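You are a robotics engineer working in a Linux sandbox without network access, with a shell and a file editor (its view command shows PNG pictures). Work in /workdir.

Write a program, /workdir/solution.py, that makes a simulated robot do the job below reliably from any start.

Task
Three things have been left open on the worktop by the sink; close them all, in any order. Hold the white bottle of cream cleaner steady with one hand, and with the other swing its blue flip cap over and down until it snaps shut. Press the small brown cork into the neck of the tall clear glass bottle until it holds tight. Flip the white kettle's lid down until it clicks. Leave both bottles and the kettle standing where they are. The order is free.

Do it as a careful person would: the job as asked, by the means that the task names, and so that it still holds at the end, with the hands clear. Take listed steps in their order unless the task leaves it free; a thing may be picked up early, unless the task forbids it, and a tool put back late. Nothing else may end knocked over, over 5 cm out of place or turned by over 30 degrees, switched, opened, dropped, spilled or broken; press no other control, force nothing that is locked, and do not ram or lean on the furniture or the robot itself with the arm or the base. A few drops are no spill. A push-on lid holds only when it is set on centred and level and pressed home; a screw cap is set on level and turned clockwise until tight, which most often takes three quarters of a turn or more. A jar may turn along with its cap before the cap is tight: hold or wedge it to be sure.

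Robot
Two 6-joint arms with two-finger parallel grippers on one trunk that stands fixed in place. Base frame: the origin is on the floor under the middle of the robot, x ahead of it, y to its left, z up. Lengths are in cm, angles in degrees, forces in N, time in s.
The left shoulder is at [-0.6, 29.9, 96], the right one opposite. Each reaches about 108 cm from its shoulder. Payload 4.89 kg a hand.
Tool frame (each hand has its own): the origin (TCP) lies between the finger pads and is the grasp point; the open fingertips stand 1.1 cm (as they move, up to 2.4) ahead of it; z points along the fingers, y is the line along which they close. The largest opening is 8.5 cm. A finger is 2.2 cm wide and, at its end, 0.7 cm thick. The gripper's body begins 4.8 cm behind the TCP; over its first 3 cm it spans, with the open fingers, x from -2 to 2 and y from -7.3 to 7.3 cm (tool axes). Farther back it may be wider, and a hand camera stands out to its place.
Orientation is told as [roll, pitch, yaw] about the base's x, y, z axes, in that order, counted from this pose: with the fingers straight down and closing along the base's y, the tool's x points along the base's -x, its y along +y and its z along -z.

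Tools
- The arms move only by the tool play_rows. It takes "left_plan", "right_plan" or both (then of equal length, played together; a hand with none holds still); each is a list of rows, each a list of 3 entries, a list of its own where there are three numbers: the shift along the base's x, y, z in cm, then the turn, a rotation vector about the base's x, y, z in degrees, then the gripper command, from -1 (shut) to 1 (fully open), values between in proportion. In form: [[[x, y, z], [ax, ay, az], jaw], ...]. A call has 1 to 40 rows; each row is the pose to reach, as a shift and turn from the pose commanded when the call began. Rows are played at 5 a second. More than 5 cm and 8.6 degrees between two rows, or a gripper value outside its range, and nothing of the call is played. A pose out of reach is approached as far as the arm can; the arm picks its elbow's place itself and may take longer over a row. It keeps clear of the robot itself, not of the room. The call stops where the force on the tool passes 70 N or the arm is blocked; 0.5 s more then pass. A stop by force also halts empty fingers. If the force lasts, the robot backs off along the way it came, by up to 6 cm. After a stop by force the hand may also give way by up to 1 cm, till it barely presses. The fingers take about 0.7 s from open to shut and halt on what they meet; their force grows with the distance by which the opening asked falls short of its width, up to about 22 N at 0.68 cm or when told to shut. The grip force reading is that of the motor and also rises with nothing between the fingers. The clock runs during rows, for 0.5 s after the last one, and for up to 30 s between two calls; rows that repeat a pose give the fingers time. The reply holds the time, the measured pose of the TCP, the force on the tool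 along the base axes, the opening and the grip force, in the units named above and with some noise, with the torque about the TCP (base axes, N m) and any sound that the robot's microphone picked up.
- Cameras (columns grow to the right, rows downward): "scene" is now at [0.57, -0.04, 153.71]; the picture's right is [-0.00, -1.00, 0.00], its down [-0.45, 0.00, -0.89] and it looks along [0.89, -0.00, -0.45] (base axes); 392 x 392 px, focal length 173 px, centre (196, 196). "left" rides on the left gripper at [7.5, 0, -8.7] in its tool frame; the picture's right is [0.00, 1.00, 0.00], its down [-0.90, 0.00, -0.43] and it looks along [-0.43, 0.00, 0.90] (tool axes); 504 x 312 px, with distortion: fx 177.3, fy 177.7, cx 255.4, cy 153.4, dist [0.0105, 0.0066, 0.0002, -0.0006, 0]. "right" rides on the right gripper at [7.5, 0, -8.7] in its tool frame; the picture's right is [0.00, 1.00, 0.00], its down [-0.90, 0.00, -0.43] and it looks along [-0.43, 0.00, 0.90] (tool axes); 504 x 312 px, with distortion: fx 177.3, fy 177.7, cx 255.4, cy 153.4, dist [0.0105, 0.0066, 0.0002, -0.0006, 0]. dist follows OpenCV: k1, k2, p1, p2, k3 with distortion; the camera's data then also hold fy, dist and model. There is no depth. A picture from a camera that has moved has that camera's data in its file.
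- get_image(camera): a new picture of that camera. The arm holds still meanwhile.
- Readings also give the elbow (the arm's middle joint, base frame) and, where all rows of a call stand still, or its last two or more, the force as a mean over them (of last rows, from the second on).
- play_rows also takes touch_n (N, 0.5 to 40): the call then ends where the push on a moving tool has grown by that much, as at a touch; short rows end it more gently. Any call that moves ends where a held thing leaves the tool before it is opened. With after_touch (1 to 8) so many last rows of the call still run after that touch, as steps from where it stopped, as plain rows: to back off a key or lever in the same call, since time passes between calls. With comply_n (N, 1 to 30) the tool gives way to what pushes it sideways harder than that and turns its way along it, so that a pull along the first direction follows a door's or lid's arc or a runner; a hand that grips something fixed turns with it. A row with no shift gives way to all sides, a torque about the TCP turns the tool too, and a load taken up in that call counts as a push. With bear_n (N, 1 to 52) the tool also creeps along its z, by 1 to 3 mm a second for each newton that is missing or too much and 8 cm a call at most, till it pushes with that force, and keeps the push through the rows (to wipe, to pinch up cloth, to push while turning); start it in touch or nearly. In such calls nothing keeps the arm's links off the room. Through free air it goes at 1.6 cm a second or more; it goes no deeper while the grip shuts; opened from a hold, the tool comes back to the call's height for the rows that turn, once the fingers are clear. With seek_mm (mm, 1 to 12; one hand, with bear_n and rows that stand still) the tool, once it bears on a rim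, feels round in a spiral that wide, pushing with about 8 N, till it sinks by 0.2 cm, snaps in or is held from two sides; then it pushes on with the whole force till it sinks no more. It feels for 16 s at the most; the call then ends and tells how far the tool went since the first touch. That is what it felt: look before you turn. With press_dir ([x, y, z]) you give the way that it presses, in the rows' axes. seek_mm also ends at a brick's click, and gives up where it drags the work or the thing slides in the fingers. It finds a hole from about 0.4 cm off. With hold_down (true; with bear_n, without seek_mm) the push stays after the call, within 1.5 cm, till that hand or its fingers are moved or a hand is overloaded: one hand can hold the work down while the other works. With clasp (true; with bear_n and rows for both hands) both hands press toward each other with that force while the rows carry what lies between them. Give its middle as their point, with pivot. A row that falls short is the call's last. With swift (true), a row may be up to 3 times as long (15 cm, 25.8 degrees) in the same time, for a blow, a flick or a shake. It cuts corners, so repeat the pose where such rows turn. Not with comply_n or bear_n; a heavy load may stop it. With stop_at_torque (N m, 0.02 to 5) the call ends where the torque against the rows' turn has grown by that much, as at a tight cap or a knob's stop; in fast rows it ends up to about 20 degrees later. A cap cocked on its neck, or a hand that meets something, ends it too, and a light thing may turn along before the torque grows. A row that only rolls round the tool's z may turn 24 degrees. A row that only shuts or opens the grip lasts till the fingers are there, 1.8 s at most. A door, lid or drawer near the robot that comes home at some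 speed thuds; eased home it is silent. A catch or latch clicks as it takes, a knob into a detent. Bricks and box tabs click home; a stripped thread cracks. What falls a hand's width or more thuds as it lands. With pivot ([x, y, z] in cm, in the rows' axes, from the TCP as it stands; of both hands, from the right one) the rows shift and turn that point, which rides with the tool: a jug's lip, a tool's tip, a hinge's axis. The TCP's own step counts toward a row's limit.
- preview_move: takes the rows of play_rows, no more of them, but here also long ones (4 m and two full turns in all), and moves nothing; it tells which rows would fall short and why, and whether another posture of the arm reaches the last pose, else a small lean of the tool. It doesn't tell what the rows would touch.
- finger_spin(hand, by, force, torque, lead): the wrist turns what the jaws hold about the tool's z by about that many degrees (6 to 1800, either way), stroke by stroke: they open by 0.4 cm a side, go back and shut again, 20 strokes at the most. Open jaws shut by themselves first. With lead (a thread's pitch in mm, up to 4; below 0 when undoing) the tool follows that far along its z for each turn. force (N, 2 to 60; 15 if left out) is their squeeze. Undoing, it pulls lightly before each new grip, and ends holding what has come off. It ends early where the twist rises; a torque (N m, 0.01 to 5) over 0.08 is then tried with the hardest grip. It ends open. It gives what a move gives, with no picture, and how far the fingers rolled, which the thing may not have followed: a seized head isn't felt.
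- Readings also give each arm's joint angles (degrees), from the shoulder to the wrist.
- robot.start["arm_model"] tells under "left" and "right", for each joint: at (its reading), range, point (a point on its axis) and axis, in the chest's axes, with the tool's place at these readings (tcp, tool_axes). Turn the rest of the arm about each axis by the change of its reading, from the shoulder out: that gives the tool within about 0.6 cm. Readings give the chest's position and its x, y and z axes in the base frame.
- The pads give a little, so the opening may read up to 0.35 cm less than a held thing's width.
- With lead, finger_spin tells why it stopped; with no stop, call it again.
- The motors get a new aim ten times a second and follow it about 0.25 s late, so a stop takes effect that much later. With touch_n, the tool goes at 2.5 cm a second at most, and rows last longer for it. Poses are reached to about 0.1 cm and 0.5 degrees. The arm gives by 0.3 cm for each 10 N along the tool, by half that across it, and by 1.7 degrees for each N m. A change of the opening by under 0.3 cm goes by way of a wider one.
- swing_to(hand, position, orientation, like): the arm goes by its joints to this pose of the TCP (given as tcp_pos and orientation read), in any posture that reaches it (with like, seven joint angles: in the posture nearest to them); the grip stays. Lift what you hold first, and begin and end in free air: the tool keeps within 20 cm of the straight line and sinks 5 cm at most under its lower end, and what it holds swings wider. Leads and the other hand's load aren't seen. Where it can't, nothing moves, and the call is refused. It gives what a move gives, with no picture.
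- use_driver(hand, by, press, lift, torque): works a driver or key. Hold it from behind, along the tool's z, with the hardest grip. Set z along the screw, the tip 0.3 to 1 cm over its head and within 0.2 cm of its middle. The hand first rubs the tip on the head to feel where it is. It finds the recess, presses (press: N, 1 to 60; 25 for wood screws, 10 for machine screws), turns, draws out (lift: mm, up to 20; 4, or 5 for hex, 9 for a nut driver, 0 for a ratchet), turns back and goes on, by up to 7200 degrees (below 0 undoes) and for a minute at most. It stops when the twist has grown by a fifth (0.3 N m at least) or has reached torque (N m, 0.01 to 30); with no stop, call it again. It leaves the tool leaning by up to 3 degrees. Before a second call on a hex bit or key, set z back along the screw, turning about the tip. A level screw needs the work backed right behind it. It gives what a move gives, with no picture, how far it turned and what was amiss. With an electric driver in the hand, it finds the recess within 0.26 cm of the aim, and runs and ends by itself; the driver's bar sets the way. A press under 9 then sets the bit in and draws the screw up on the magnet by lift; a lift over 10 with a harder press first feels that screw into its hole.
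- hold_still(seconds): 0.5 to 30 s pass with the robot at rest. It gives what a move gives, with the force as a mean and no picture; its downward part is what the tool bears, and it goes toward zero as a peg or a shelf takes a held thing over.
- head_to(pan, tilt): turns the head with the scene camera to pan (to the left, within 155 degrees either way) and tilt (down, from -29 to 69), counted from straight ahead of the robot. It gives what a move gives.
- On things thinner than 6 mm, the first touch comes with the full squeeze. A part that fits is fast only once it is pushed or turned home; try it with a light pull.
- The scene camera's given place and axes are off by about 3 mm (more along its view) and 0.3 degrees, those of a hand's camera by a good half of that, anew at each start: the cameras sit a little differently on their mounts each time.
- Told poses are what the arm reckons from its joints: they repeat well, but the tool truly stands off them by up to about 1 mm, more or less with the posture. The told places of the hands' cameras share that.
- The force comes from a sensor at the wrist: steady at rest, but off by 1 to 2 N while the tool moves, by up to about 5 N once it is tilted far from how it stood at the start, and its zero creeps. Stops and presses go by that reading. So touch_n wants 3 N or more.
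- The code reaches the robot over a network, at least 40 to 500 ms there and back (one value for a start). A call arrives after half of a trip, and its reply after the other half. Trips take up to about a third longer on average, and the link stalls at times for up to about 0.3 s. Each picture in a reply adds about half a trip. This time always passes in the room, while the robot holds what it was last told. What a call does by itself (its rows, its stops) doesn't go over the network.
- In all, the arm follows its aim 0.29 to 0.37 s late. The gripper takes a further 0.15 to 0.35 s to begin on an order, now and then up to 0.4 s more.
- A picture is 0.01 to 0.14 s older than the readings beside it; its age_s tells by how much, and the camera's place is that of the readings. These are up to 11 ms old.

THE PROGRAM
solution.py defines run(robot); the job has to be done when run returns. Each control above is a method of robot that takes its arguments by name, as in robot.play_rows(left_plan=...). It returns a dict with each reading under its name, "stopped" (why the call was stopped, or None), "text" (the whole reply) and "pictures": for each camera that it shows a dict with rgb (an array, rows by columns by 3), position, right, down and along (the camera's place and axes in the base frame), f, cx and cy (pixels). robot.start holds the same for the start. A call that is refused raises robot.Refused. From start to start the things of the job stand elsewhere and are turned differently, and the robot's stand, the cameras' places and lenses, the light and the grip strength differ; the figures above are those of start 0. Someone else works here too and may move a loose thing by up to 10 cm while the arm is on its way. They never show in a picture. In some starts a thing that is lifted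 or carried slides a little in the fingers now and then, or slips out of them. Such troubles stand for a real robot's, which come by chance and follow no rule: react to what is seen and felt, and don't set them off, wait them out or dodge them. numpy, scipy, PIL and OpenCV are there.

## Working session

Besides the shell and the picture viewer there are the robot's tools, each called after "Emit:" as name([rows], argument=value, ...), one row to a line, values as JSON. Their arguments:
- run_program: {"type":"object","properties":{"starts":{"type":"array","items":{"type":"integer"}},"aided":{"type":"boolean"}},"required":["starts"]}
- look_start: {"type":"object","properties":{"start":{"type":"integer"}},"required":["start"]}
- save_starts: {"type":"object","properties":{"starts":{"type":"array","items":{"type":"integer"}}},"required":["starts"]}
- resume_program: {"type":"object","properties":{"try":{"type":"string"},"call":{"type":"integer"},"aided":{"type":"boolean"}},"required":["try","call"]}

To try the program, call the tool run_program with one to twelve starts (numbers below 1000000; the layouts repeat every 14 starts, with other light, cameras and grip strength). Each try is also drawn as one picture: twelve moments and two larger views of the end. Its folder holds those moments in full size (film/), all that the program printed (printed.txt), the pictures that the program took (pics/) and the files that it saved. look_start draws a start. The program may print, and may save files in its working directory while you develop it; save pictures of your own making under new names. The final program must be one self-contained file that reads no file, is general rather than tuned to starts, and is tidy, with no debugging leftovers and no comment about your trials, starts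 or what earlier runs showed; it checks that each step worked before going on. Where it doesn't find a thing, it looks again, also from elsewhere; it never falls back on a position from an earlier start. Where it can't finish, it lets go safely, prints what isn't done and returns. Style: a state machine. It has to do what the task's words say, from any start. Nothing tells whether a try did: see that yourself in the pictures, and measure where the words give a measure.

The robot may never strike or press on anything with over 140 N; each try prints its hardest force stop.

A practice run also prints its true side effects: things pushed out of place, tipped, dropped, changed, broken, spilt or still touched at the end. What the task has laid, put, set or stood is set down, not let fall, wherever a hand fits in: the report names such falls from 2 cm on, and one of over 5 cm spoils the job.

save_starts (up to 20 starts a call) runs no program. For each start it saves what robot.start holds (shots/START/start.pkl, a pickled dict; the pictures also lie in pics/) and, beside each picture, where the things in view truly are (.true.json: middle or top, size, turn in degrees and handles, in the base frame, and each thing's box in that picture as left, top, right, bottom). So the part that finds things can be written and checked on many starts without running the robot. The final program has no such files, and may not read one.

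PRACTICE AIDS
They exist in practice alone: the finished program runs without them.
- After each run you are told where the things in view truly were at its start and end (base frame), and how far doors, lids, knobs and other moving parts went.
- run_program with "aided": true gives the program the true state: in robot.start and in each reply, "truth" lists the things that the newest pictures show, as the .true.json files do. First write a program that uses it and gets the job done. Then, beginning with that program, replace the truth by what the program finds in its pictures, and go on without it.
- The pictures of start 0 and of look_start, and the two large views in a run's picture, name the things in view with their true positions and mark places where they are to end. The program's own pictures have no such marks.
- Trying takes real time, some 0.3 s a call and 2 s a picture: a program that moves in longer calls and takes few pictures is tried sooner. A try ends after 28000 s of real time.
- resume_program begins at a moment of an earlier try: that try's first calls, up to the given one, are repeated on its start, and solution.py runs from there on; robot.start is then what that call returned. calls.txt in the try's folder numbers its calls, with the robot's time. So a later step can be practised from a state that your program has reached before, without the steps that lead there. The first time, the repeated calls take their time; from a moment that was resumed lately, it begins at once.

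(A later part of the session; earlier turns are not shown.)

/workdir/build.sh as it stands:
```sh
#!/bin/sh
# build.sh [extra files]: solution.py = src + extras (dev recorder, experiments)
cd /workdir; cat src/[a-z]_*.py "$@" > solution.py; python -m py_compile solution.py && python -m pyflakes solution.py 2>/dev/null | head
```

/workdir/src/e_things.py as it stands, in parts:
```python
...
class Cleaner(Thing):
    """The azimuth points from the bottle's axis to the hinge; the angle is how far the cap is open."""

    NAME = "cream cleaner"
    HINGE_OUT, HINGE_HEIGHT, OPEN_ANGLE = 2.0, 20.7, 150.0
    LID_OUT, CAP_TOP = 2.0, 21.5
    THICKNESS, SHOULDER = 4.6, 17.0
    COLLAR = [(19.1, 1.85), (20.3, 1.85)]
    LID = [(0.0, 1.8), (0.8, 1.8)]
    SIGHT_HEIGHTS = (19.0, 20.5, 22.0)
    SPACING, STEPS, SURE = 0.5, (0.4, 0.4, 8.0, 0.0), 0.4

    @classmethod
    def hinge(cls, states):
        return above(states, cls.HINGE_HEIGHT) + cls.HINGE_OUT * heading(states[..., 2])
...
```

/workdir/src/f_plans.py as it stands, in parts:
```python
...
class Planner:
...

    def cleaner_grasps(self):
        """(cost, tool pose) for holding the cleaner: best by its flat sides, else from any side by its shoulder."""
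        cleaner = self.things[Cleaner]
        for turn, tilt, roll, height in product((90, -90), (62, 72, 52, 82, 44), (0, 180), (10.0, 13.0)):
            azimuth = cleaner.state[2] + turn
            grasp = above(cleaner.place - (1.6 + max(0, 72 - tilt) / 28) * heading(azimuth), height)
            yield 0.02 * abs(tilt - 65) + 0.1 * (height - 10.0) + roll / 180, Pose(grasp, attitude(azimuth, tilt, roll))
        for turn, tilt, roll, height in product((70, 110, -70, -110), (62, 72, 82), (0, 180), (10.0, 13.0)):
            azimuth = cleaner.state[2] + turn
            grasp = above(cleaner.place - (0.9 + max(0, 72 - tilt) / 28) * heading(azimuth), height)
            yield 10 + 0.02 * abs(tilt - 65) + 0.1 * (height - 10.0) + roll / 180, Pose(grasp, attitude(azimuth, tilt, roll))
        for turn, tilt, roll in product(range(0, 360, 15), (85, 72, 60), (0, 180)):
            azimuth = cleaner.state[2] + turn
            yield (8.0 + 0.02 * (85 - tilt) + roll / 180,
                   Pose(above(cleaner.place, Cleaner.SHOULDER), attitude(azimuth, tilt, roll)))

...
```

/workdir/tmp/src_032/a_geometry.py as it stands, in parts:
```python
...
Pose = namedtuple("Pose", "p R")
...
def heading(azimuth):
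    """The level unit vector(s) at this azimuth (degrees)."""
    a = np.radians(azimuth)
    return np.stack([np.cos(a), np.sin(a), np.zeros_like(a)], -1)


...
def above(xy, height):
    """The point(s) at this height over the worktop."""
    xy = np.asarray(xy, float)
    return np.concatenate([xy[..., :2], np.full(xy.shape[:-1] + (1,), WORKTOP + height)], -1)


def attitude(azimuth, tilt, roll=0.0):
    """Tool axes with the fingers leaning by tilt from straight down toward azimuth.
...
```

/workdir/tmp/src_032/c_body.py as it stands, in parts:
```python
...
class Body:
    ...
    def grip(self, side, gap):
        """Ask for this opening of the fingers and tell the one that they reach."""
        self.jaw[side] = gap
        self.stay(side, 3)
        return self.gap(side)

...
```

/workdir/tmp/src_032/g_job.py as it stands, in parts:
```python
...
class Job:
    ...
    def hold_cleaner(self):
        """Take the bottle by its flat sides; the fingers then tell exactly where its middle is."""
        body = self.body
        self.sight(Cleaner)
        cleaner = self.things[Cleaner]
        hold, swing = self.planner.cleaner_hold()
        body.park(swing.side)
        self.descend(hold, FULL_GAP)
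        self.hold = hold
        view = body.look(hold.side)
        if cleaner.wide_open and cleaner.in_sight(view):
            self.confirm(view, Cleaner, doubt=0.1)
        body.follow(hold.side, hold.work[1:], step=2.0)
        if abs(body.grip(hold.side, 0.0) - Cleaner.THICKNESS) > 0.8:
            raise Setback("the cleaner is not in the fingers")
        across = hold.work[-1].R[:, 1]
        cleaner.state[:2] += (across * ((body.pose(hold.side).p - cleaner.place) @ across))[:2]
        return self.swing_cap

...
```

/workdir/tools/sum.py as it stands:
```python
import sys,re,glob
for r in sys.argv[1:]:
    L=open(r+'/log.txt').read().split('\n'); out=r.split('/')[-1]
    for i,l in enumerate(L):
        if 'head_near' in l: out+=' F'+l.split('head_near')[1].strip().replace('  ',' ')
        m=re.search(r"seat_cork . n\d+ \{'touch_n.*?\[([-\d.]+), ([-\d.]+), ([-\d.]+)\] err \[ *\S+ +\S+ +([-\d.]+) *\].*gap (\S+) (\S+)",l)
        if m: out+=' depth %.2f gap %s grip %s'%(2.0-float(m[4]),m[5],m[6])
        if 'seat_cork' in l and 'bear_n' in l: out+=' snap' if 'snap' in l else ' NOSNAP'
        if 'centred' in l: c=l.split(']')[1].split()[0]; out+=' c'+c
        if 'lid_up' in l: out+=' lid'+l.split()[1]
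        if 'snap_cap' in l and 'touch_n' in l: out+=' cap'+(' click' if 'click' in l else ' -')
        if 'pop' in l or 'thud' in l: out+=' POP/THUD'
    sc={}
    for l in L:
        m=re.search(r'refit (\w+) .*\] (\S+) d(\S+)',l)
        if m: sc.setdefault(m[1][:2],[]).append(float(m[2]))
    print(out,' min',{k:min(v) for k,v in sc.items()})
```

Emit:
run_program(starts=[0,3,8,10,12], aided=true)

```text
start 0: the program ran to its end; ended at 75 s after 35 calls; force stops 0; side effects: none; picture: runs/036_start0/film.png
truly, at the start (base frame, cm): cream cleaner middle [60.2, -13.5, 100.3], turned -58.0 degrees; cream cleaner flip lid middle [63.5, -11.4, 111.4], turned to 150.0 degrees (shut 0.0, open 150.0); tall glass bottle middle [59.3, 45.8, 107.5], turned -180.0 degrees; kettle lid middle [63.8, -38.7, 121.4], turned to 81.9 degrees (shut 0.0, open 82.0)
truly, at the end (base frame, cm): cream cleaner middle [60.2, -13.8, 100.3], turned -51.0 degrees; cream cleaner flip lid middle [60.2, -13.8, 111.0], turned to -0.0 degrees (shut 0.0, open 150.0); tall glass bottle middle [59.3, 45.8, 107.5], turned -180.0 degrees; kettle lid middle [63.8, -38.7, 121.4], turned to 81.9 degrees (shut 0.0, open 82.0)
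truly, parts that move: cream cleaner flip lid turns from 0 (shut) to 150 (open) degrees: 150 at the start, -0 to 150 on the way, -0 at the end; kettle lid turns from 0 (shut) to 82 (open) degrees: 81.9 at the start, 81.9 to 81.9 on the way, 81.9 at the end; kettle switch turns from 0 (shut) to 14 (open) degrees: -0 at the start, -0 to -0 on the way, -0 at the end
before ([60.2, -13.5, 100.3], -58.0, 0)
turn -70 tilt 62 gap 4.88 F [ 3.47 -0.89  4.27]
held ([60.2, -13.8, 100.3], -52.0, 0)

start 3: the program ran to its end; ended at 74 s after 36 calls; force stops 0; side effects: none; picture: runs/036_start3/film.png
truly, at the start (base frame, cm): cream cleaner middle [53.3, 2.2, 100.3], turned -93.0 degrees; cream cleaner flip lid middle [57.2, 2.0, 111.4], turned to 150.0 degrees (shut 0.0, open 150.0); tall glass bottle middle [69.3, 40.0, 107.5], turned -100.0 degrees; kettle lid middle [63.8, -38.7, 121.4], turned to 81.9 degrees (shut 0.0, open 82.0)
truly, at the end (base frame, cm): cream cleaner middle [53.2, 2.1, 100.3], turned -86.0 degrees; cream cleaner flip lid middle [53.2, 2.1, 111.0], turned to -0.0 degrees (shut 0.0, open 150.0); tall glass bottle middle [69.3, 40.0, 107.5], turned -100.0 degrees; kettle lid middle [63.8, -38.7, 121.4], turned to 81.9 degrees (shut 0.0, open 82.0)
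truly, parts that move: cream cleaner flip lid turns from 0 (shut) to 150 (open) degrees: 150 at the start, -0 to 150 on the way, -0 at the end; kettle lid turns from 0 (shut) to 82 (open) degrees: 81.9 at the start, 81.9 to 81.9 on the way, 81.9 at the end
before ([53.3, 2.2, 100.3], -93.0, 0)
turn -70 tilt 62 gap 5.04 F [ 1.21 -0.58  1.52]
held ([53.2, 2.0, 100.3], -88.0, 0)

start 8: the program ran to its end; ended at 89 s after 37 calls; force stops 0; side effects: none; picture: runs/036_start8/film.png
truly, at the start (base frame, cm): cream cleaner middle [48.3, -12.7, 100.3], turned -89.0 degrees; cream cleaner flip lid middle [52.2, -12.6, 111.4], turned to 150.0 degrees (shut 0.0, open 150.0); tall glass bottle middle [70.1, 17.7, 107.5], turned -118.0 degrees; kettle lid middle [63.8, -38.7, 121.4], turned to 81.9 degrees (shut 0.0, open 82.0)
truly, at the end (base frame, cm): cream cleaner middle [48.4, -12.9, 100.3], turned -82.0 degrees; cream cleaner flip lid middle [48.3, -12.9, 111.0], turned to -0.0 degrees (shut 0.0, open 150.0); tall glass bottle middle [70.1, 17.7, 107.5], turned -118.0 degrees; kettle lid middle [63.8, -38.7, 121.4], turned to 81.9 degrees (shut 0.0, open 82.0)
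truly, parts that move: cream cleaner flip lid turns from 0 (shut) to 150 (open) degrees: 150 at the start, -0 to 150 on the way, -0 at the end; kettle lid turns from 0 (shut) to 82 (open) degrees: 81.9 at the start, 81.9 to 81.9 on the way, 81.9 at the end; kettle switch turns from 0 (shut) to 14 (open) degrees: -0 at the start, -0 to -0 on the way, -0 at the end
before ([48.3, -12.7, 100.3], -89.0, 0)
turn -70 tilt 72 gap 5.00 F [0.68 2.82 3.11]
held ([48.4, -12.9, 100.3], -83.0, 0)

start 10: the program ran to its end; ended at 80 s after 35 calls; force stops 0; side effects: none; picture: runs/036_start10/film.png
truly, at the start (base frame, cm): cream cleaner middle [59.1, -13.3, 100.3], turned 169.0 degrees; cream cleaner flip lid middle [58.3, -17.2, 111.4], turned to 150.0 degrees (shut 0.0, open 150.0); tall glass bottle middle [66.2, 17.4, 107.5], turned 173.0 degrees; kettle lid middle [58.8, -43.7, 121.4], turned to 81.9 degrees (shut 0.0, open 82.0)
truly, at the end (base frame, cm): cream cleaner middle [59.3, -13.3, 100.3], turned 160.0 degrees; cream cleaner flip lid middle [59.3, -13.3, 111.0], turned to -0.0 degrees (shut 0.0, open 150.0); tall glass bottle middle [66.2, 17.4, 107.5], turned 173.0 degrees; kettle lid middle [58.8, -43.7, 121.4], turned to 81.9 degrees (shut 0.0, open 82.0)
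truly, parts that move: cream cleaner flip lid turns from 0 (shut) to 150 (open) degrees: 150 at the start, -0 to 150 on the way, -0 at the end; kettle lid turns from 0 (shut) to 82 (open) degrees: 81.9 at the start, 81.9 to 81.9 on the way, 81.9 at the end; kettle switch turns from 0 (shut) to 14 (open) degrees: -0 at the start, -0 to -0 on the way, -0 at the end
before ([59.1, -13.3, 100.3], 169.0, 0)
turn 70 tilt 62 gap 4.84 F [ 1.05 -0.92  2.99]
held ([59.2, -13.4, 100.3], 160.0, 0)

start 12: the program ran to its end; ended at 84 s after 35 calls; force stops 0; side effects: none; picture: runs/036_start12/film.png
truly, at the start (base frame, cm): cream cleaner middle [58.4, 7.0, 100.3], turned -178.0 degrees; cream cleaner flip lid middle [58.5, 3.0, 111.4], turned to 150.0 degrees (shut 0.0, open 150.0); tall glass bottle middle [47.4, 32.5, 107.5], turned 19.0 degrees; kettle lid middle [63.8, -38.7, 121.4], turned to 81.9 degrees (shut 0.0, open 82.0)
truly, at the end (base frame, cm): cream cleaner middle [58.7, 7.0, 100.3], turned -168.0 degrees; cream cleaner flip lid middle [58.7, 7.1, 111.0], turned to -0.0 degrees (shut 0.0, open 150.0); tall glass bottle middle [47.4, 32.5, 107.5], turned 19.0 degrees; kettle lid middle [63.8, -38.7, 121.4], turned to 81.9 degrees (shut 0.0, open 82.0)
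truly, parts that move: cream cleaner flip lid turns from 0 (shut) to 150 (open) degrees: 150 at the start, -0 to 150 on the way, -0 at the end; kettle lid turns from 0 (shut) to 82 (open) degrees: 81.9 at the start, 81.9 to 81.9 on the way, 81.9 at the end
before ([58.4, 7.0, 100.3], -178.0, 0)
turn 110 tilt 62 gap 4.80 F [-0.01 -2.14  1.98]
held ([58.7, 7.1, 100.3], -169.0, 0)
```

```bash
cd /workdir && python - <<'E'
import re
p='src/f_plans.py'; s=open(p).read()
a=s.index('    def cleaner_grasps(self):'); b=s.index('        for turn, tilt, roll in product(range(0, 360, 15), (85, 72, 60), (0, 180)):')
s=s[:a]+'''    def cleaner_grasps(self):
        """(cost, tool pose) for holding the cleaner: best by its flat sides, else askew or by its shoulder."""
        cleaner = self.things[Cleaner]
        for cost, turns, tilts, short in ((0.0, (90, -90), (62, 72, 52, 82, 44), 1.6),
                                          (10.0, (70, 110, -70, -110), (62, 72, 82), 0.9)):
            for turn, tilt, roll, height in product(turns, tilts, (0, 180), (10.0, 13.0)):
                azimuth = cleaner.state[2] + turn
                grasp = above(cleaner.place - (short + max(0, 72 - tilt) / 28) * heading(azimuth), height)
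                yield (cost + 0.02 * abs(tilt - 65) + 0.1 * (height - 10.0) + roll / 180,
                       Pose(grasp, attitude(azimuth, tilt, roll)))
'''+s[b:]
open(p,'w').write(s)
p='src/g_job.py'; s=open(p).read()
s=s.replace('''        """Take the bottle by its flat sides; the fingers then tell exactly where its middle is."""''','''        """Take the bottle by its body; the fingers then tell exactly where its middle is."""''')
s=s.replace('''        if abs(body.grip(hold.side, 0.0) - Cleaner.THICKNESS) > 0.8:
''','''        if not Cleaner.THICKNESS - 0.8 < body.grip(hold.side, 0.0) < Cleaner.WIDTH - 0.5:
''')
open(p,'w').write(s)
p='src/e_things.py'; s=open(p).read()
s=s.replace("THICKNESS, SHOULDER = 4.6, 17.0","THICKNESS, WIDTH, SHOULDER = 4.6, 8.0, 17.0")
open(p,'w').write(s)
E
./build.sh; python tools/unused.py; cat tools/t19.py; time python tools/t19.py
```

```text
local updated views
[]
__name__='x'; exec(open('tools/t2.py').read())
N=len(hand_balls(0))
def links(b,th,p,gap,skip=()):
    a=b.arm[p.side]; poses=[*p.descent,*p.work]; B=a.balls(a.inverse(*interpolate([poses[0],*poses],1.,7.5)),gap)
    L=Balls(B.centres[:,N-1:],B.radii[N-1:]); posts=[q for k,t in th.items() if k not in skip for q in t.posts()]
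    return 'links: things %.1f top %.1f'%((distance_to_posts(L.centres,posts)-L.radii).min(),(distance_to_step(L.centres,b.room.front,90)-L.radii).min())
for s in sorted(RUNS):
    b,th,P=world(s); out=f'{s:2d}'
    try:
        p=P.lid_flip(); out+=' lid c%.1f'%p.cost; th[Kettle].state[3]=0
        h,w=P.cleaner_hold(); out+=' | '+desc(h)+' h%.0f '%(h.work[-1].p[2]-90)+links(b,th,h,8.5)+' | c%.1f '%w.cost+links(b,th,w,0); th[Cleaner].state[3]=0
        k,i=cork(P); out+=' | c%.1f '%k.cost+links(b,th,k,5)+' | c%.1f'%i.cost
    except Setback as e: out+=' FAIL '+str(e)
    print(out)
 0 lid c0.0 | l c0.5 az-58 t62 r0 h10 links: things 10.2 top 5.6 | c0.7 links: things 12.1 top 27.6 | c0.1 links: things 14.8 top 13.2 | c0.1
 1 lid c0.0 | l c0.8 az-30 t44 r0 h13 links: things 13.8 top 22.2 | c5.5 links: things 7.9 top 30.6 | c0.1 links: things 15.4 top 16.3 | c0.1
 2 lid c0.0 | l c0.5 az-42 t62 r0 h10 links: things 2.8 top 5.7 | c1.1 links: things 15.1 top 27.2 | c0.5 links: things 15.2 top 13.4 | c0.1
 3 lid c0.0 | r c0.5 az87 t62 r0 h10 links: things 3.1 top 10.8 | c0.6 links: things 17.2 top 30.6 | c0.1 links: things 14.9 top 16.3 | c0.1
 4 lid c0.0 | r c0.5 az71 t62 r0 h10 links: things 13.1 top 12.2 | c0.3 links: things 17.9 top 33.8 | c0.1 links: things 14.7 top 15.5 | c0.1
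 5 lid c0.0 | r c0.5 az85 t72 r0 h10 links: things 7.5 top 1.9 | c0.3 links: things 18.0 top 36.5 | c0.1 links: things 3.3 top 13.4 | c0.1
 6 lid c0.0 | l c0.5 az-116 t62 r0 h10 links: things 13.0 top 15.8 | c8.5 links: things 11.3 top 27.6 | c0.1 links: things 19.0 top 16.0 | c0.1
 7 lid c0.0 | l c0.7 az-47 t52 r0 h13 links: things 14.8 top 17.3 | c8.4 links: things 5.0 top 24.2 | c0.1 links: things 18.3 top 16.3 | c0.1
 8 lid c0.0 | l c0.5 az-89 t62 r0 h10 links: things 10.7 top 8.5 | c0.5 links: things 15.6 top 33.2 | c0.1 links: things 19.0 top 16.3 | c0.1
 9 lid c0.0 | l c1.4 az21 t52 r-0 h10 links: things 9.3 top 13.0 | c5.6 links: things 12.7 top 34.2 | c0.1 links: things 15.6 top 16.1 | c0.1
10 lid c0.0 | l c0.6 az-11 t62 r-0 h13 links: things 14.0 top 9.1 | c0.3 links: things 11.7 top 23.8 | c0.1 links: things 19.0 top 16.4 | c0.1
11 lid c0.0 | r c0.6 az6 t62 r0 h10 links: things 5.6 top 5.8 | c3.1 links: things 3.6 top 30.4 | c0.1 links: things 19.0 top 16.3 | c0.1
12 lid c0.0 | l c0.5 az2 t72 r-0 h10 links: things 5.0 top 2.5 | c0.3 links: things 11.0 top 33.4 | c0.5 links: things 5.8 top 18.2 | c0.2
13 lid c0.0 | r c4.5 az130 t44 r0 h13 links: things 0.7 top 24.8 | c0.9 links: things 6.9 top 30.8 | c0.1 links: things 19.0 top 16.1 | c0.1
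real	0m28.653s
user	0m28.253s
sys	0m0.216s
```

```bash
cd /workdir && ./build.sh exp/rec.py && rm -rf tmp/src_037 && cp -r src tmp/src_037
```

```text
(no output)
```

Emit:
run_program(starts=[138,139,140,141,142,143,144,145,146,147,148,149])

```text
start 138: the program ran to its end; ended at 141 s after 67 calls; force stops 0; side effects: none; picture: runs/037_start138/film.png
truly, at the start (base frame, cm): cream cleaner middle [58.4, 7.0, 100.3], turned -178.0 degrees; cream cleaner flip lid middle [58.5, 3.0, 111.4], turned to 150.0 degrees (shut 0.0, open 150.0); tall glass bottle middle [47.4, 32.5, 107.5], turned 19.0 degrees; kettle lid middle [63.8, -38.7, 121.4], turned to 81.9 degrees (shut 0.0, open 82.0)
truly, at the end (base frame, cm): cream cleaner middle [58.4, 6.8, 100.3], turned -179.0 degrees; cream cleaner flip lid middle [58.4, 6.8, 111.0], turned to -0.0 degrees (shut 0.0, open 150.0); tall glass bottle middle [47.9, 32.1, 107.5], turned 19.0 degrees; kettle lid middle [67.5, -34.0, 114.3], turned to -0.0 degrees (shut 0.0, open 82.0); tall bottle's cork middle [48.1, 32.1, 125.5], turned -72.0 degrees
truly, parts that move: cream cleaner flip lid turns from 0 (shut) to 150 (open) degrees: 150 at the start, -0 to 150 on the way, -0 at the end; kettle lid turns from 0 (shut) to 82 (open) degrees: 81.9 at the start, -0 to 81.9 on the way, -0 at the end; kettle switch turns from 0 (shut) to 14 (open) degrees: -0 at the start, -0 to -0 on the way, -0 at the end; toaster lever slides from 0 (shut) to 58 (open) mm: -0 at the start, -0 to -0 on the way, -0 at the end; browning dial turns from 0 (shut) to 270 (open) degrees: 0 at the start, 0 to 0 on the way, 0 at the end; toaster cancel button slides from 0 (shut) to 4 (open) mm: -0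 at the start, -0 to -0 on the way, -0 at the end

start 139: the program ran to its end; ended at 150 s after 66 calls; force stops 0; side effects: none; picture: runs/037_start139/film.png
truly, at the start (base frame, cm): cream cleaner middle [64.9, 1.8, 100.3], turned -50.0 degrees; cream cleaner flip lid middle [67.9, 4.3, 111.4], turned to 150.0 degrees (shut 0.0, open 150.0); tall glass bottle middle [61.3, 18.4, 107.5], turned 101.0 degrees; kettle lid middle [68.8, -33.7, 121.4], turned to 81.9 degrees (shut 0.0, open 82.0)
truly, at the end (base frame, cm): cream cleaner middle [64.9, 1.8, 100.3], turned -50.0 degrees; cream cleaner flip lid middle [64.9, 1.8, 111.0], turned to -0.0 degrees (shut 0.0, open 150.0); tall glass bottle middle [61.0, 18.2, 107.5], turned 101.0 degrees; kettle lid middle [72.5, -29.0, 114.3], turned to -0.0 degrees (shut 0.0, open 82.0)
truly, parts that move: cream cleaner flip lid turns from 0 (shut) to 150 (open) degrees: 150 at the start, -0 to 150 on the way, -0 at the end; kettle lid turns from 0 (shut) to 82 (open) degrees: 81.9 at the start, -0 to 81.9 on the way, -0 at the end; kettle switch turns from 0 (shut) to 14 (open) degrees: -0 at the start, -0 to -0 on the way, -0 at the end; toaster lever slides from 0 (shut) to 58 (open) mm: -0 at the start, -0 to -0 on the way, -0 at the end; browning dial turns from 0 (shut) to 270 (open) degrees: 0 at the start, 0 to 0 on the way, 0 at the end; toaster cancel button slides from 0 (shut) to 4 (open) mm: -0 at the start, -0 to -0 on the way, -0 at the end

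start 140: the program ran to its end; ended at 151 s after 67 calls; force stops 0; side effects: none; picture: runs/037_start140/film.png
truly, at the start (base frame, cm): cream cleaner middle [60.2, -13.5, 100.3], turned -58.0 degrees; cream cleaner flip lid middle [63.5, -11.4, 111.4], turned to 150.0 degrees (shut 0.0, open 150.0); tall glass bottle middle [59.3, 45.8, 107.5], turned -180.0 degrees; kettle lid middle [63.8, -38.7, 121.4], turned to 81.9 degrees (shut 0.0, open 82.0)
truly, at the end (base frame, cm): cream cleaner middle [60.2, -13.5, 100.3], turned -58.0 degrees; cream cleaner flip lid middle [60.2, -13.5, 111.0], turned to -0.0 degrees (shut 0.0, open 150.0); tall glass bottle middle [59.2, 46.0, 107.5], turned 180.0 degrees; kettle lid middle [67.5, -34.0, 114.3], turned to -0.0 degrees (shut 0.0, open 82.0); tall bottle's cork middle [59.2, 46.0, 125.4], turned -80.0 degrees
truly, parts that move: cream cleaner flip lid turns from 0 (shut) to 150 (open) degrees: 150 at the start, -0 to 150 on the way, -0 at the end; kettle lid turns from 0 (shut) to 82 (open) degrees: 81.9 at the start, -0 to 81.9 on the way, -0 at the end; kettle switch turns from 0 (shut) to 14 (open) degrees: -0 at the start, -0 to -0 on the way, -0 at the end; toaster lever slides from 0 (shut) to 58 (open) mm: -0 at the start, -0 to -0 on the way, -0 at the end; browning dial turns from 0 (shut) to 270 (open) degrees: 0 at the start, 0 to 0 on the way, 0 at the end; toaster cancel button slides from 0 (shut) to 4 (open) mm: -0 at the start, -0 to -0 on the way, -0 at the end

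start 141: the program ran to its end; ended at 204 s after 126 calls; force stops 0; side effects: none; picture: runs/037_start141/film.png
truly, at the start (base frame, cm): cream cleaner middle [53.6, 23.5, 100.3], turned -30.0 degrees; cream cleaner flip lid middle [55.6, 26.9, 111.4], turned to 150.0 degrees (shut 0.0, open 150.0); tall glass bottle middle [68.9, 13.6, 107.5], turned -83.0 degrees; kettle lid middle [63.8, -38.7, 121.4], turned to 81.9 degrees (shut 0.0, open 82.0)
truly, at the end (base frame, cm): cream cleaner middle [53.6, 23.4, 100.3], turned -30.0 degrees; cream cleaner flip lid middle [53.6, 23.4, 111.0], turned to -0.0 degrees (shut 0.0, open 150.0); tall glass bottle middle [68.8, 13.5, 107.5], turned -84.0 degrees; kettle lid middle [67.5, -34.0, 114.3], turned to -0.0 degrees (shut 0.0, open 82.0)
truly, parts that move: cream cleaner flip lid turns from 0 (shut) to 150 (open) degrees: 150 at the start, -0 to 150 on the way, -0 at the end; kettle lid turns from 0 (shut) to 82 (open) degrees: 81.9 at the start, -0 to 81.9 on the way, -0 at the end; kettle switch turns from 0 (shut) to 14 (open) degrees: -0 at the start, -0 to -0 on the way, -0 at the end; toaster lever slides from 0 (shut) to 58 (open) mm: -0 at the start, -0 to -0 on the way, -0 at the end; browning dial turns from 0 (shut) to 270 (open) degrees: 0 at the start, 0 to 0 on the way, 0 at the end; toaster cancel button slides from 0 (shut) to 4 (open) mm: -0 at the start, -0 to -0 on the way, -0 at the end

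start 142: the program ran to its end; ended at 143 s after 68 calls; force stops 0; side effects: none; picture: runs/037_start142/film.png
truly, at the start (base frame, cm): cream cleaner middle [64.0, -10.0, 100.3], turned -42.0 degrees; cream cleaner flip lid middle [66.6, -7.1, 111.4], turned to 150.0 degrees (shut 0.0, open 150.0); tall glass bottle middle [61.2, 23.1, 107.5], turned 52.0 degrees; kettle lid middle [68.8, -43.7, 121.4], turned to 81.9 degrees (shut 0.0, open 82.0)
truly, at the end (base frame, cm): cream cleaner middle [64.0, -10.0, 100.3], turned -42.0 degrees; cream cleaner flip lid middle [64.0, -10.0, 111.0], turned to -0.0 degrees (shut 0.0, open 150.0); tall glass bottle middle [61.1, 23.2, 107.5], turned 52.0 degrees; kettle lid middle [72.5, -39.0, 114.3], turned to -0.0 degrees (shut 0.0, open 82.0); tall bottle's cork middle [61.1, 23.2, 125.4], turned -104.0 degrees
truly, parts that move: cream cleaner flip lid turns from 0 (shut) to 150 (open) degrees: 150 at the start, -0 to 150 on the way, -0 at the end; kettle lid turns from 0 (shut) to 82 (open) degrees: 81.9 at the start, -0 to 81.9 on the way, -0 at the end; kettle switch turns from 0 (shut) to 14 (open) degrees: -0 at the start, -0 to -0 on the way, -0 at the end; toaster lever slides from 0 (shut) to 58 (open) mm: -0 at the start, -0 to -0 on the way, -0 at the end; toaster cancel button slides from 0 (shut) to 4 (open) mm: -0 at the start, -0 to -0 on the way, -0 at the end; browning dial turns from 0 (shut) to 270 (open) degrees: 0 at the start, 0 to 0 on the way, 0 at the end

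start 143: the program ran to its end; ended at 163 s after 73 calls; force stops 0; side effects: none; picture: runs/037_start143/film.png
truly, at the start (base frame, cm): cream cleaner middle [53.3, 2.2, 100.3], turned -93.0 degrees; cream cleaner flip lid middle [57.2, 2.0, 111.4], turned to 150.0 degrees (shut 0.0, open 150.0); tall glass bottle middle [69.3, 40.0, 107.5], turned -100.0 degrees; kettle lid middle [63.8, -38.7, 121.4], turned to 81.9 degrees (shut 0.0, open 82.0)
truly, at the end (base frame, cm): cream cleaner middle [53.1, 2.3, 100.3], turned -93.0 degrees; cream cleaner flip lid middle [53.1, 2.3, 111.0], turned to -0.0 degrees (shut 0.0, open 150.0); tall glass bottle middle [69.7, 40.4, 107.5], turned -100.0 degrees; kettle lid middle [67.5, -34.0, 114.3], turned to -0.0 degrees (shut 0.0, open 82.0); tall bottle's cork middle [69.7, 40.4, 125.4], turned -86.0 degrees
truly, parts that move: cream cleaner flip lid turns from 0 (shut) to 150 (open) degrees: 150 at the start, -0 to 150 on the way, -0 at the end; kettle lid turns from 0 (shut) to 82 (open) degrees: 81.9 at the start, -0 to 81.9 on the way, -0 at the end; kettle switch turns from 0 (shut) to 14 (open) degrees: -0 at the start, -0 to -0 on the way, -0 at the end; toaster lever slides from 0 (shut) to 58 (open) mm: -0 at the start, -0 to -0 on the way, -0 at the end; browning dial turns from 0 (shut) to 270 (open) degrees: 0 at the start, 0 to 0 on the way, 0 at the end; toaster cancel button slides from 0 (shut) to 4 (open) mm: -0 at the start, -0 to -0 on the way, -0 at the end

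start 144: the program ran to its end; ended at 143 s after 68 calls; force stops 0; side effects: none; picture: runs/037_start144/film.png
truly, at the start (base frame, cm): cream cleaner middle [49.1, -6.8, 100.3], turned 71.0 degrees; cream cleaner flip lid middle [45.4, -5.5, 111.4], turned to 150.0 degrees (shut 0.0, open 150.0); tall glass bottle middle [63.4, 30.2, 107.5], turned 2.0 degrees; kettle lid middle [63.8, -38.7, 121.4], turned to 81.9 degrees (shut 0.0, open 82.0)
truly, at the end (base frame, cm): cream cleaner middle [49.1, -6.8, 100.3], turned 71.0 degrees; cream cleaner flip lid middle [49.2, -6.9, 111.0], turned to -0.0 degrees (shut 0.0, open 150.0); tall glass bottle middle [63.4, 30.2, 107.5], turned 2.0 degrees; kettle lid middle [67.5, -34.0, 114.3], turned to -0.0 degrees (shut 0.0, open 82.0); tall bottle's cork middle [63.4, 30.2, 125.4], turned -96.0 degrees
truly, parts that move: cream cleaner flip lid turns from 0 (shut) to 150 (open) degrees: 150 at the start, -0 to 150 on the way, -0 at the end; kettle lid turns from 0 (shut) to 82 (open) degrees: 81.9 at the start, -0 to 81.9 on the way, -0 at the end; kettle switch turns from 0 (shut) to 14 (open) degrees: -0 at the start, -0 to -0 on the way, -0 at the end; toaster lever slides from 0 (shut) to 58 (open) mm: -0 at the start, -0 to -0 on the way, -0 at the end; browning dial turns from 0 (shut) to 270 (open) degrees: 0 at the start, 0 to 0 on the way, 0 at the end; toaster cancel button slides from 0 (shut) to 4 (open) mm: -0 at the start, -0 to -0 on the way, -0 at the end

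start 145: the program ran to its end; ended at 157 s after 71 calls; force stops 0; side effects: none; picture: runs/037_start145/film.png
truly, at the start (base frame, cm): cream cleaner middle [52.9, 23.0, 100.3], turned 85.0 degrees; cream cleaner flip lid middle [49.0, 23.3, 111.4], turned to 150.0 degrees (shut 0.0, open 150.0); tall glass bottle middle [69.5, 42.8, 107.5], turned -140.0 degrees; kettle lid middle [68.8, -33.7, 121.4], turned to 81.9 degrees (shut 0.0, open 82.0)
truly, at the end (base frame, cm): cream cleaner middle [52.9, 23.0, 100.3], turned 85.0 degrees; cream cleaner flip lid middle [52.9, 23.0, 111.0], turned to -0.0 degrees (shut 0.0, open 150.0); tall glass bottle middle [69.4, 43.1, 107.5], turned -139.0 degrees; kettle lid middle [72.5, -29.0, 114.3], turned to -0.0 degrees (shut 0.0, open 82.0); tall bottle's cork middle [69.4, 43.1, 125.4], turned -86.0 degrees
truly, parts that move: cream cleaner flip lid turns from 0 (shut) to 150 (open) degrees: 150 at the start, -0 to 150 on the way, -0 at the end; kettle lid turns from 0 (shut) to 82 (open) degrees: 81.9 at the start, -0 to 81.9 on the way, -0 at the end; kettle switch turns from 0 (shut) to 14 (open) degrees: -0 at the start, -0 to -0 on the way, -0 at the end; toaster lever slides from 0 (shut) to 58 (open) mm: -0 at the start, -0 to -0 on the way, -0 at the end; browning dial turns from 0 (shut) to 270 (open) degrees: 0 at the start, 0 to 0 on the way, 0 at the end; toaster cancel button slides from 0 (shut) to 4 (open) mm: -0 at the start, -0 to -0 on the way, -0 at the end

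start 146: the program ran to its end; ended at 158 s after 64 calls; force stops 0; side effects: none; picture: runs/037_start146/film.png
truly, at the start (base frame, cm): cream cleaner middle [50.7, 4.0, 100.3], turned -116.0 degrees; cream cleaner flip lid middle [54.2, 2.2, 111.4], turned to 150.0 degrees (shut 0.0, open 150.0); tall glass bottle middle [61.4, -0.8, 107.5], turned 105.0 degrees; kettle lid middle [63.8, -43.7, 121.4], turned to 81.9 degrees (shut 0.0, open 82.0)
truly, at the end (base frame, cm): cream cleaner middle [50.7, 4.0, 100.3], turned -116.0 degrees; cream cleaner flip lid middle [50.7, 4.0, 111.0], turned to -0.0 degrees (shut 0.0, open 150.0); tall glass bottle middle [61.0, -0.8, 107.5], turned 105.0 degrees; kettle lid middle [67.5, -39.0, 114.3], turned to -0.0 degrees (shut 0.0, open 82.0)
truly, parts that move: cream cleaner flip lid turns from 0 (shut) to 150 (open) degrees: 150 at the start, -0 to 150 on the way, -0 at the end; kettle lid turns from 0 (shut) to 82 (open) degrees: 81.9 at the start, -0 to 81.9 on the way, -0 at the end; kettle switch turns from 0 (shut) to 14 (open) degrees: -0 at the start, -0 to -0 on the way, -0 at the end; toaster lever slides from 0 (shut) to 58 (open) mm: -0 at the start, -0 to -0 on the way, -0 at the end; browning dial turns from 0 (shut) to 270 (open) degrees: 0 at the start, 0 to 0 on the way, 0 at the end; toaster cancel button slides from 0 (shut) to 4 (open) mm: -0 at the start, -0 to -0 on the way, -0 at the end

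start 147: the program ran to its end; ended at 159 s after 66 calls; force stops 0; side effects: none; picture: runs/037_start147/film.png
truly, at the start (base frame, cm): cream cleaner middle [60.5, 23.7, 100.3], turned -47.0 degrees; cream cleaner flip lid middle [63.4, 26.4, 111.4], turned to 150.0 degrees (shut 0.0, open 150.0); tall glass bottle middle [69.4, 12.6, 107.5], turned -116.0 degrees; kettle lid middle [63.8, -38.7, 121.4], turned to 81.9 degrees (shut 0.0, open 82.0)
truly, at the end (base frame, cm): cream cleaner middle [60.5, 23.7, 100.3], turned -47.0 degrees; cream cleaner flip lid middle [60.5, 23.7, 111.0], turned to -0.0 degrees (shut 0.0, open 150.0); tall glass bottle middle [69.4, 12.5, 107.5], turned -117.0 degrees; kettle lid middle [67.5, -34.0, 114.3], turned to -0.0 degrees (shut 0.0, open 82.0)
truly, parts that move: cream cleaner flip lid turns from 0 (shut) to 150 (open) degrees: 150 at the start, -0 to 150 on the way, -0 at the end; kettle lid turns from 0 (shut) to 82 (open) degrees: 81.9 at the start, -0 to 81.9 on the way, -0 at the end; kettle switch turns from 0 (shut) to 14 (open) degrees: -0 at the start, -0 to -0 on the way, -0 at the end; toaster lever slides from 0 (shut) to 58 (open) mm: -0 at the start, -0 to -0 on the way, -0 at the end; browning dial turns from 0 (shut) to 270 (open) degrees: 0 at the start, 0 to 0 on the way, 0 at the end; toaster cancel button slides from 0 (shut) to 4 (open) mm: -0 at the start, -0 to -0 on the way, -0 at the end

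start 148: the program ran to its end; ended at 136 s after 65 calls; force stops 0; side effects: none; picture: runs/037_start148/film.png
truly, at the start (base frame, cm): cream cleaner middle [48.3, -12.7, 100.3], turned -89.0 degrees; cream cleaner flip lid middle [52.2, -12.6, 111.4], turned to 150.0 degrees (shut 0.0, open 150.0); tall glass bottle middle [70.1, 17.7, 107.5], turned -118.0 degrees; kettle lid middle [63.8, -38.7, 121.4], turned to 81.9 degrees (shut 0.0, open 82.0)
truly, at the end (base frame, cm): cream cleaner middle [48.1, -12.7, 100.3], turned -89.0 degrees; cream cleaner flip lid middle [48.1, -12.7, 111.0], turned to -0.0 degrees (shut 0.0, open 150.0); tall glass bottle middle [69.9, 17.5, 107.5], turned -118.0 degrees; kettle lid middle [67.5, -34.0, 114.3], turned to -0.0 degrees (shut 0.0, open 82.0)
truly, parts that move: cream cleaner flip lid turns from 0 (shut) to 150 (open) degrees: 150 at the start, -0 to 150 on the way, -0 at the end; kettle lid turns from 0 (shut) to 82 (open) degrees: 81.9 at the start, -0 to 81.9 on the way, -0 at the end; kettle switch turns from 0 (shut) to 14 (open) degrees: -0 at the start, -0 to -0 on the way, -0 at the end; toaster lever slides from 0 (shut) to 58 (open) mm: -0 at the start, -0 to -0 on the way, -0 at the end; browning dial turns from 0 (shut) to 270 (open) degrees: 0 at the start, 0 to 0 on the way, 0 at the end; toaster cancel button slides from 0 (shut) to 4 (open) mm: -0 at the start, -0 to -0 on the way, -0 at the end

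start 149: the program ran to its end; ended at 153 s after 70 calls; force stops 0; side effects: none; picture: runs/037_start149/film.png
truly, at the start (base frame, cm): cream cleaner middle [72.3, -10.6, 100.3], turned -159.0 degrees; cream cleaner flip lid middle [73.7, -14.3, 111.4], turned to 150.0 degrees (shut 0.0, open 150.0); tall glass bottle middle [72.1, 39.0, 107.5], turned -43.0 degrees; kettle lid middle [68.8, -33.7, 121.4], turned to 81.9 degrees (shut 0.0, open 82.0)
truly, at the end (base frame, cm): cream cleaner middle [72.3, -10.5, 100.3], turned -158.0 degrees; cream cleaner flip lid middle [72.3, -10.4, 111.0], turned to -0.0 degrees (shut 0.0, open 150.0); tall glass bottle middle [72.3, 39.2, 107.5], turned -43.0 degrees; kettle lid middle [72.5, -29.0, 114.3], turned to -0.0 degrees (shut 0.0, open 82.0); tall bottle's cork middle [72.3, 39.2, 125.4], turned -88.0 degrees
truly, parts that move: cream cleaner flip lid turns from 0 (shut) to 150 (open) degrees: 150 at the start, -0 to 150 on the way, -0 at the end; kettle lid turns from 0 (shut) to 82 (open) degrees: 81.9 at the start, -0 to 81.9 on the way, -0 at the end; kettle switch turns from 0 (shut) to 14 (open) degrees: -0 at the start, -0 to -0 on the way, -0 at the end; toaster lever slides from 0 (shut) to 58 (open) mm: -0 at the start, -0 to -0 on the way, -0 at the end; browning dial turns from 0 (shut) to 270 (open) degrees: 0 at the start, 0 to 0 on the way, 0 at the end; toaster cancel button slides from 0 (shut) to 4 (open) mm: -0 at the start, -0 to -0 on the way, -0 at the end
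```

```bash
cd /workdir; python tools/sum.py runs/037_start*; grep -c . runs/037_start*/printed.txt; cat runs/037_start*/printed.txt
```

```text
037_start138 lid-0.04 cap click c4.50 c5.43 F[-0.03 0.05 0. ] depth 0.99 gap 2.28 grip 35.6 snap  min {'Ke': 0.44, 'Cl': 0.54, 'Co': 0.82, 'Gl': 0.61}
037_start139 lid0.04 cap click c7.79 F[ 0.08 -0.  0. ] depth 1.31 gap 2.28 grip 29.8 snap  min {'Ke': 0.43, 'Cl': 0.75, 'Gl': 0.56, 'Co': 0.83}
037_start140 lid-0.08 cap click c5.44 c5.96 F[ 0.05 -0.19 0. ] depth 1.10 gap 2.28 grip 34.9 snap  min {'Ke': 0.44, 'Cl': 0.53, 'Co': 0.83, 'Gl': 0.59}
037_start141 lid-0.01 cap click c8.22 c9.03 F[0.21 0.06 0. ] depth 1.38 gap 2.27 grip 27.5 NOSNAP c9.13 F[0. 0. 0.] depth 1.26 gap 2.27 grip 27.7 NOSNAP c8.87 F[0.02 0.03 0. ] depth -0.04 gap 2.27 grip 27.8 depth -0.04 gap 2.27 grip 28.4 NOSNAP c9.09 F[0.02 0.01 0. ] depth 1.27 gap 2.27 grip 27.7 snap  min {'Ke': 0.49, 'Cl': 0.63, 'Gl': 0.67, 'Co': 0.84}
037_start142 lid0.11 cap click c7.01 c7.83 F[ 0.16 -0.08 0. ] depth 0.50 gap 2.29 grip 41.9 snap  min {'Ke': 0.5, 'Cl': 0.66, 'Co': 0.83, 'Gl': 0.71}
037_start143 lid0.07 cap click c8.25 c8.43 F[0.07 0.12 0. ] depth 1.26 gap 2.29 grip 31.2 snap  min {'Ke': 0.52, 'Cl': 0.52, 'Co': 0.83, 'Gl': 0.62}
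037_start144 lid0.06 cap click c5.65 c5.73 F[-0.22 -0.09 0. ] depth 0.90 gap 2.27 grip 44.5 snap  min {'Ke': 0.5, 'Cl': 0.48, 'Co': 0.84, 'Gl': 0.63}
037_start145 lid-0.01 cap click c7.77 c8.45 F[-0.04 -0.21 0. ] depth 1.17 gap 2.29 grip 25.2 snap  min {'Ke': 0.45, 'Cl': 0.47, 'Gl': 0.68, 'Co': 0.8}
037_start146 lid-0.06 cap click c7.90 F[ 0.14 -0.02 0. ] depth 1.20 gap 2.28 grip 32.9 snap  min {'Ke': 0.52, 'Cl': 0.47, 'Gl': 0.49, 'Co': 0.86}
037_start147 lid0.01 cap click c7.79 c8.22 F[0.09 0.02 0. ] depth 1.22 gap 2.29 grip 20.7 snap  min {'Ke': 0.51, 'Cl': 0.78, 'Gl': 0.65, 'Co': 0.85}
037_start148 lid0.05 cap click c6.66 F[-0.02 -0.08 0. ] depth 1.26 gap 2.29 grip 23.6 snap  min {'Ke': 0.47, 'Cl': 0.55, 'Co': 0.87, 'Gl': 0.73}
037_start149 lid-0.01 cap click c7.03 c7.80 F[0.07 0.04 0. ] depth 1.20 gap 2.28 grip 25.0 snap  min {'Ke': 0.45, 'Cl': 0.67, 'Co': 0.82, 'Gl': 0.65}
runs/037_start138/printed.txt:0
runs/037_start139/printed.txt:0
runs/037_start140/printed.txt:0
runs/037_start141/printed.txt:0
runs/037_start142/printed.txt:0
runs/037_start143/printed.txt:0
runs/037_start144/printed.txt:0
runs/037_start145/printed.txt:0
runs/037_start146/printed.txt:0
runs/037_start147/printed.txt:0
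runs/037_start148/printed.txt:0
runs/037_start149/printed.txt:0
```

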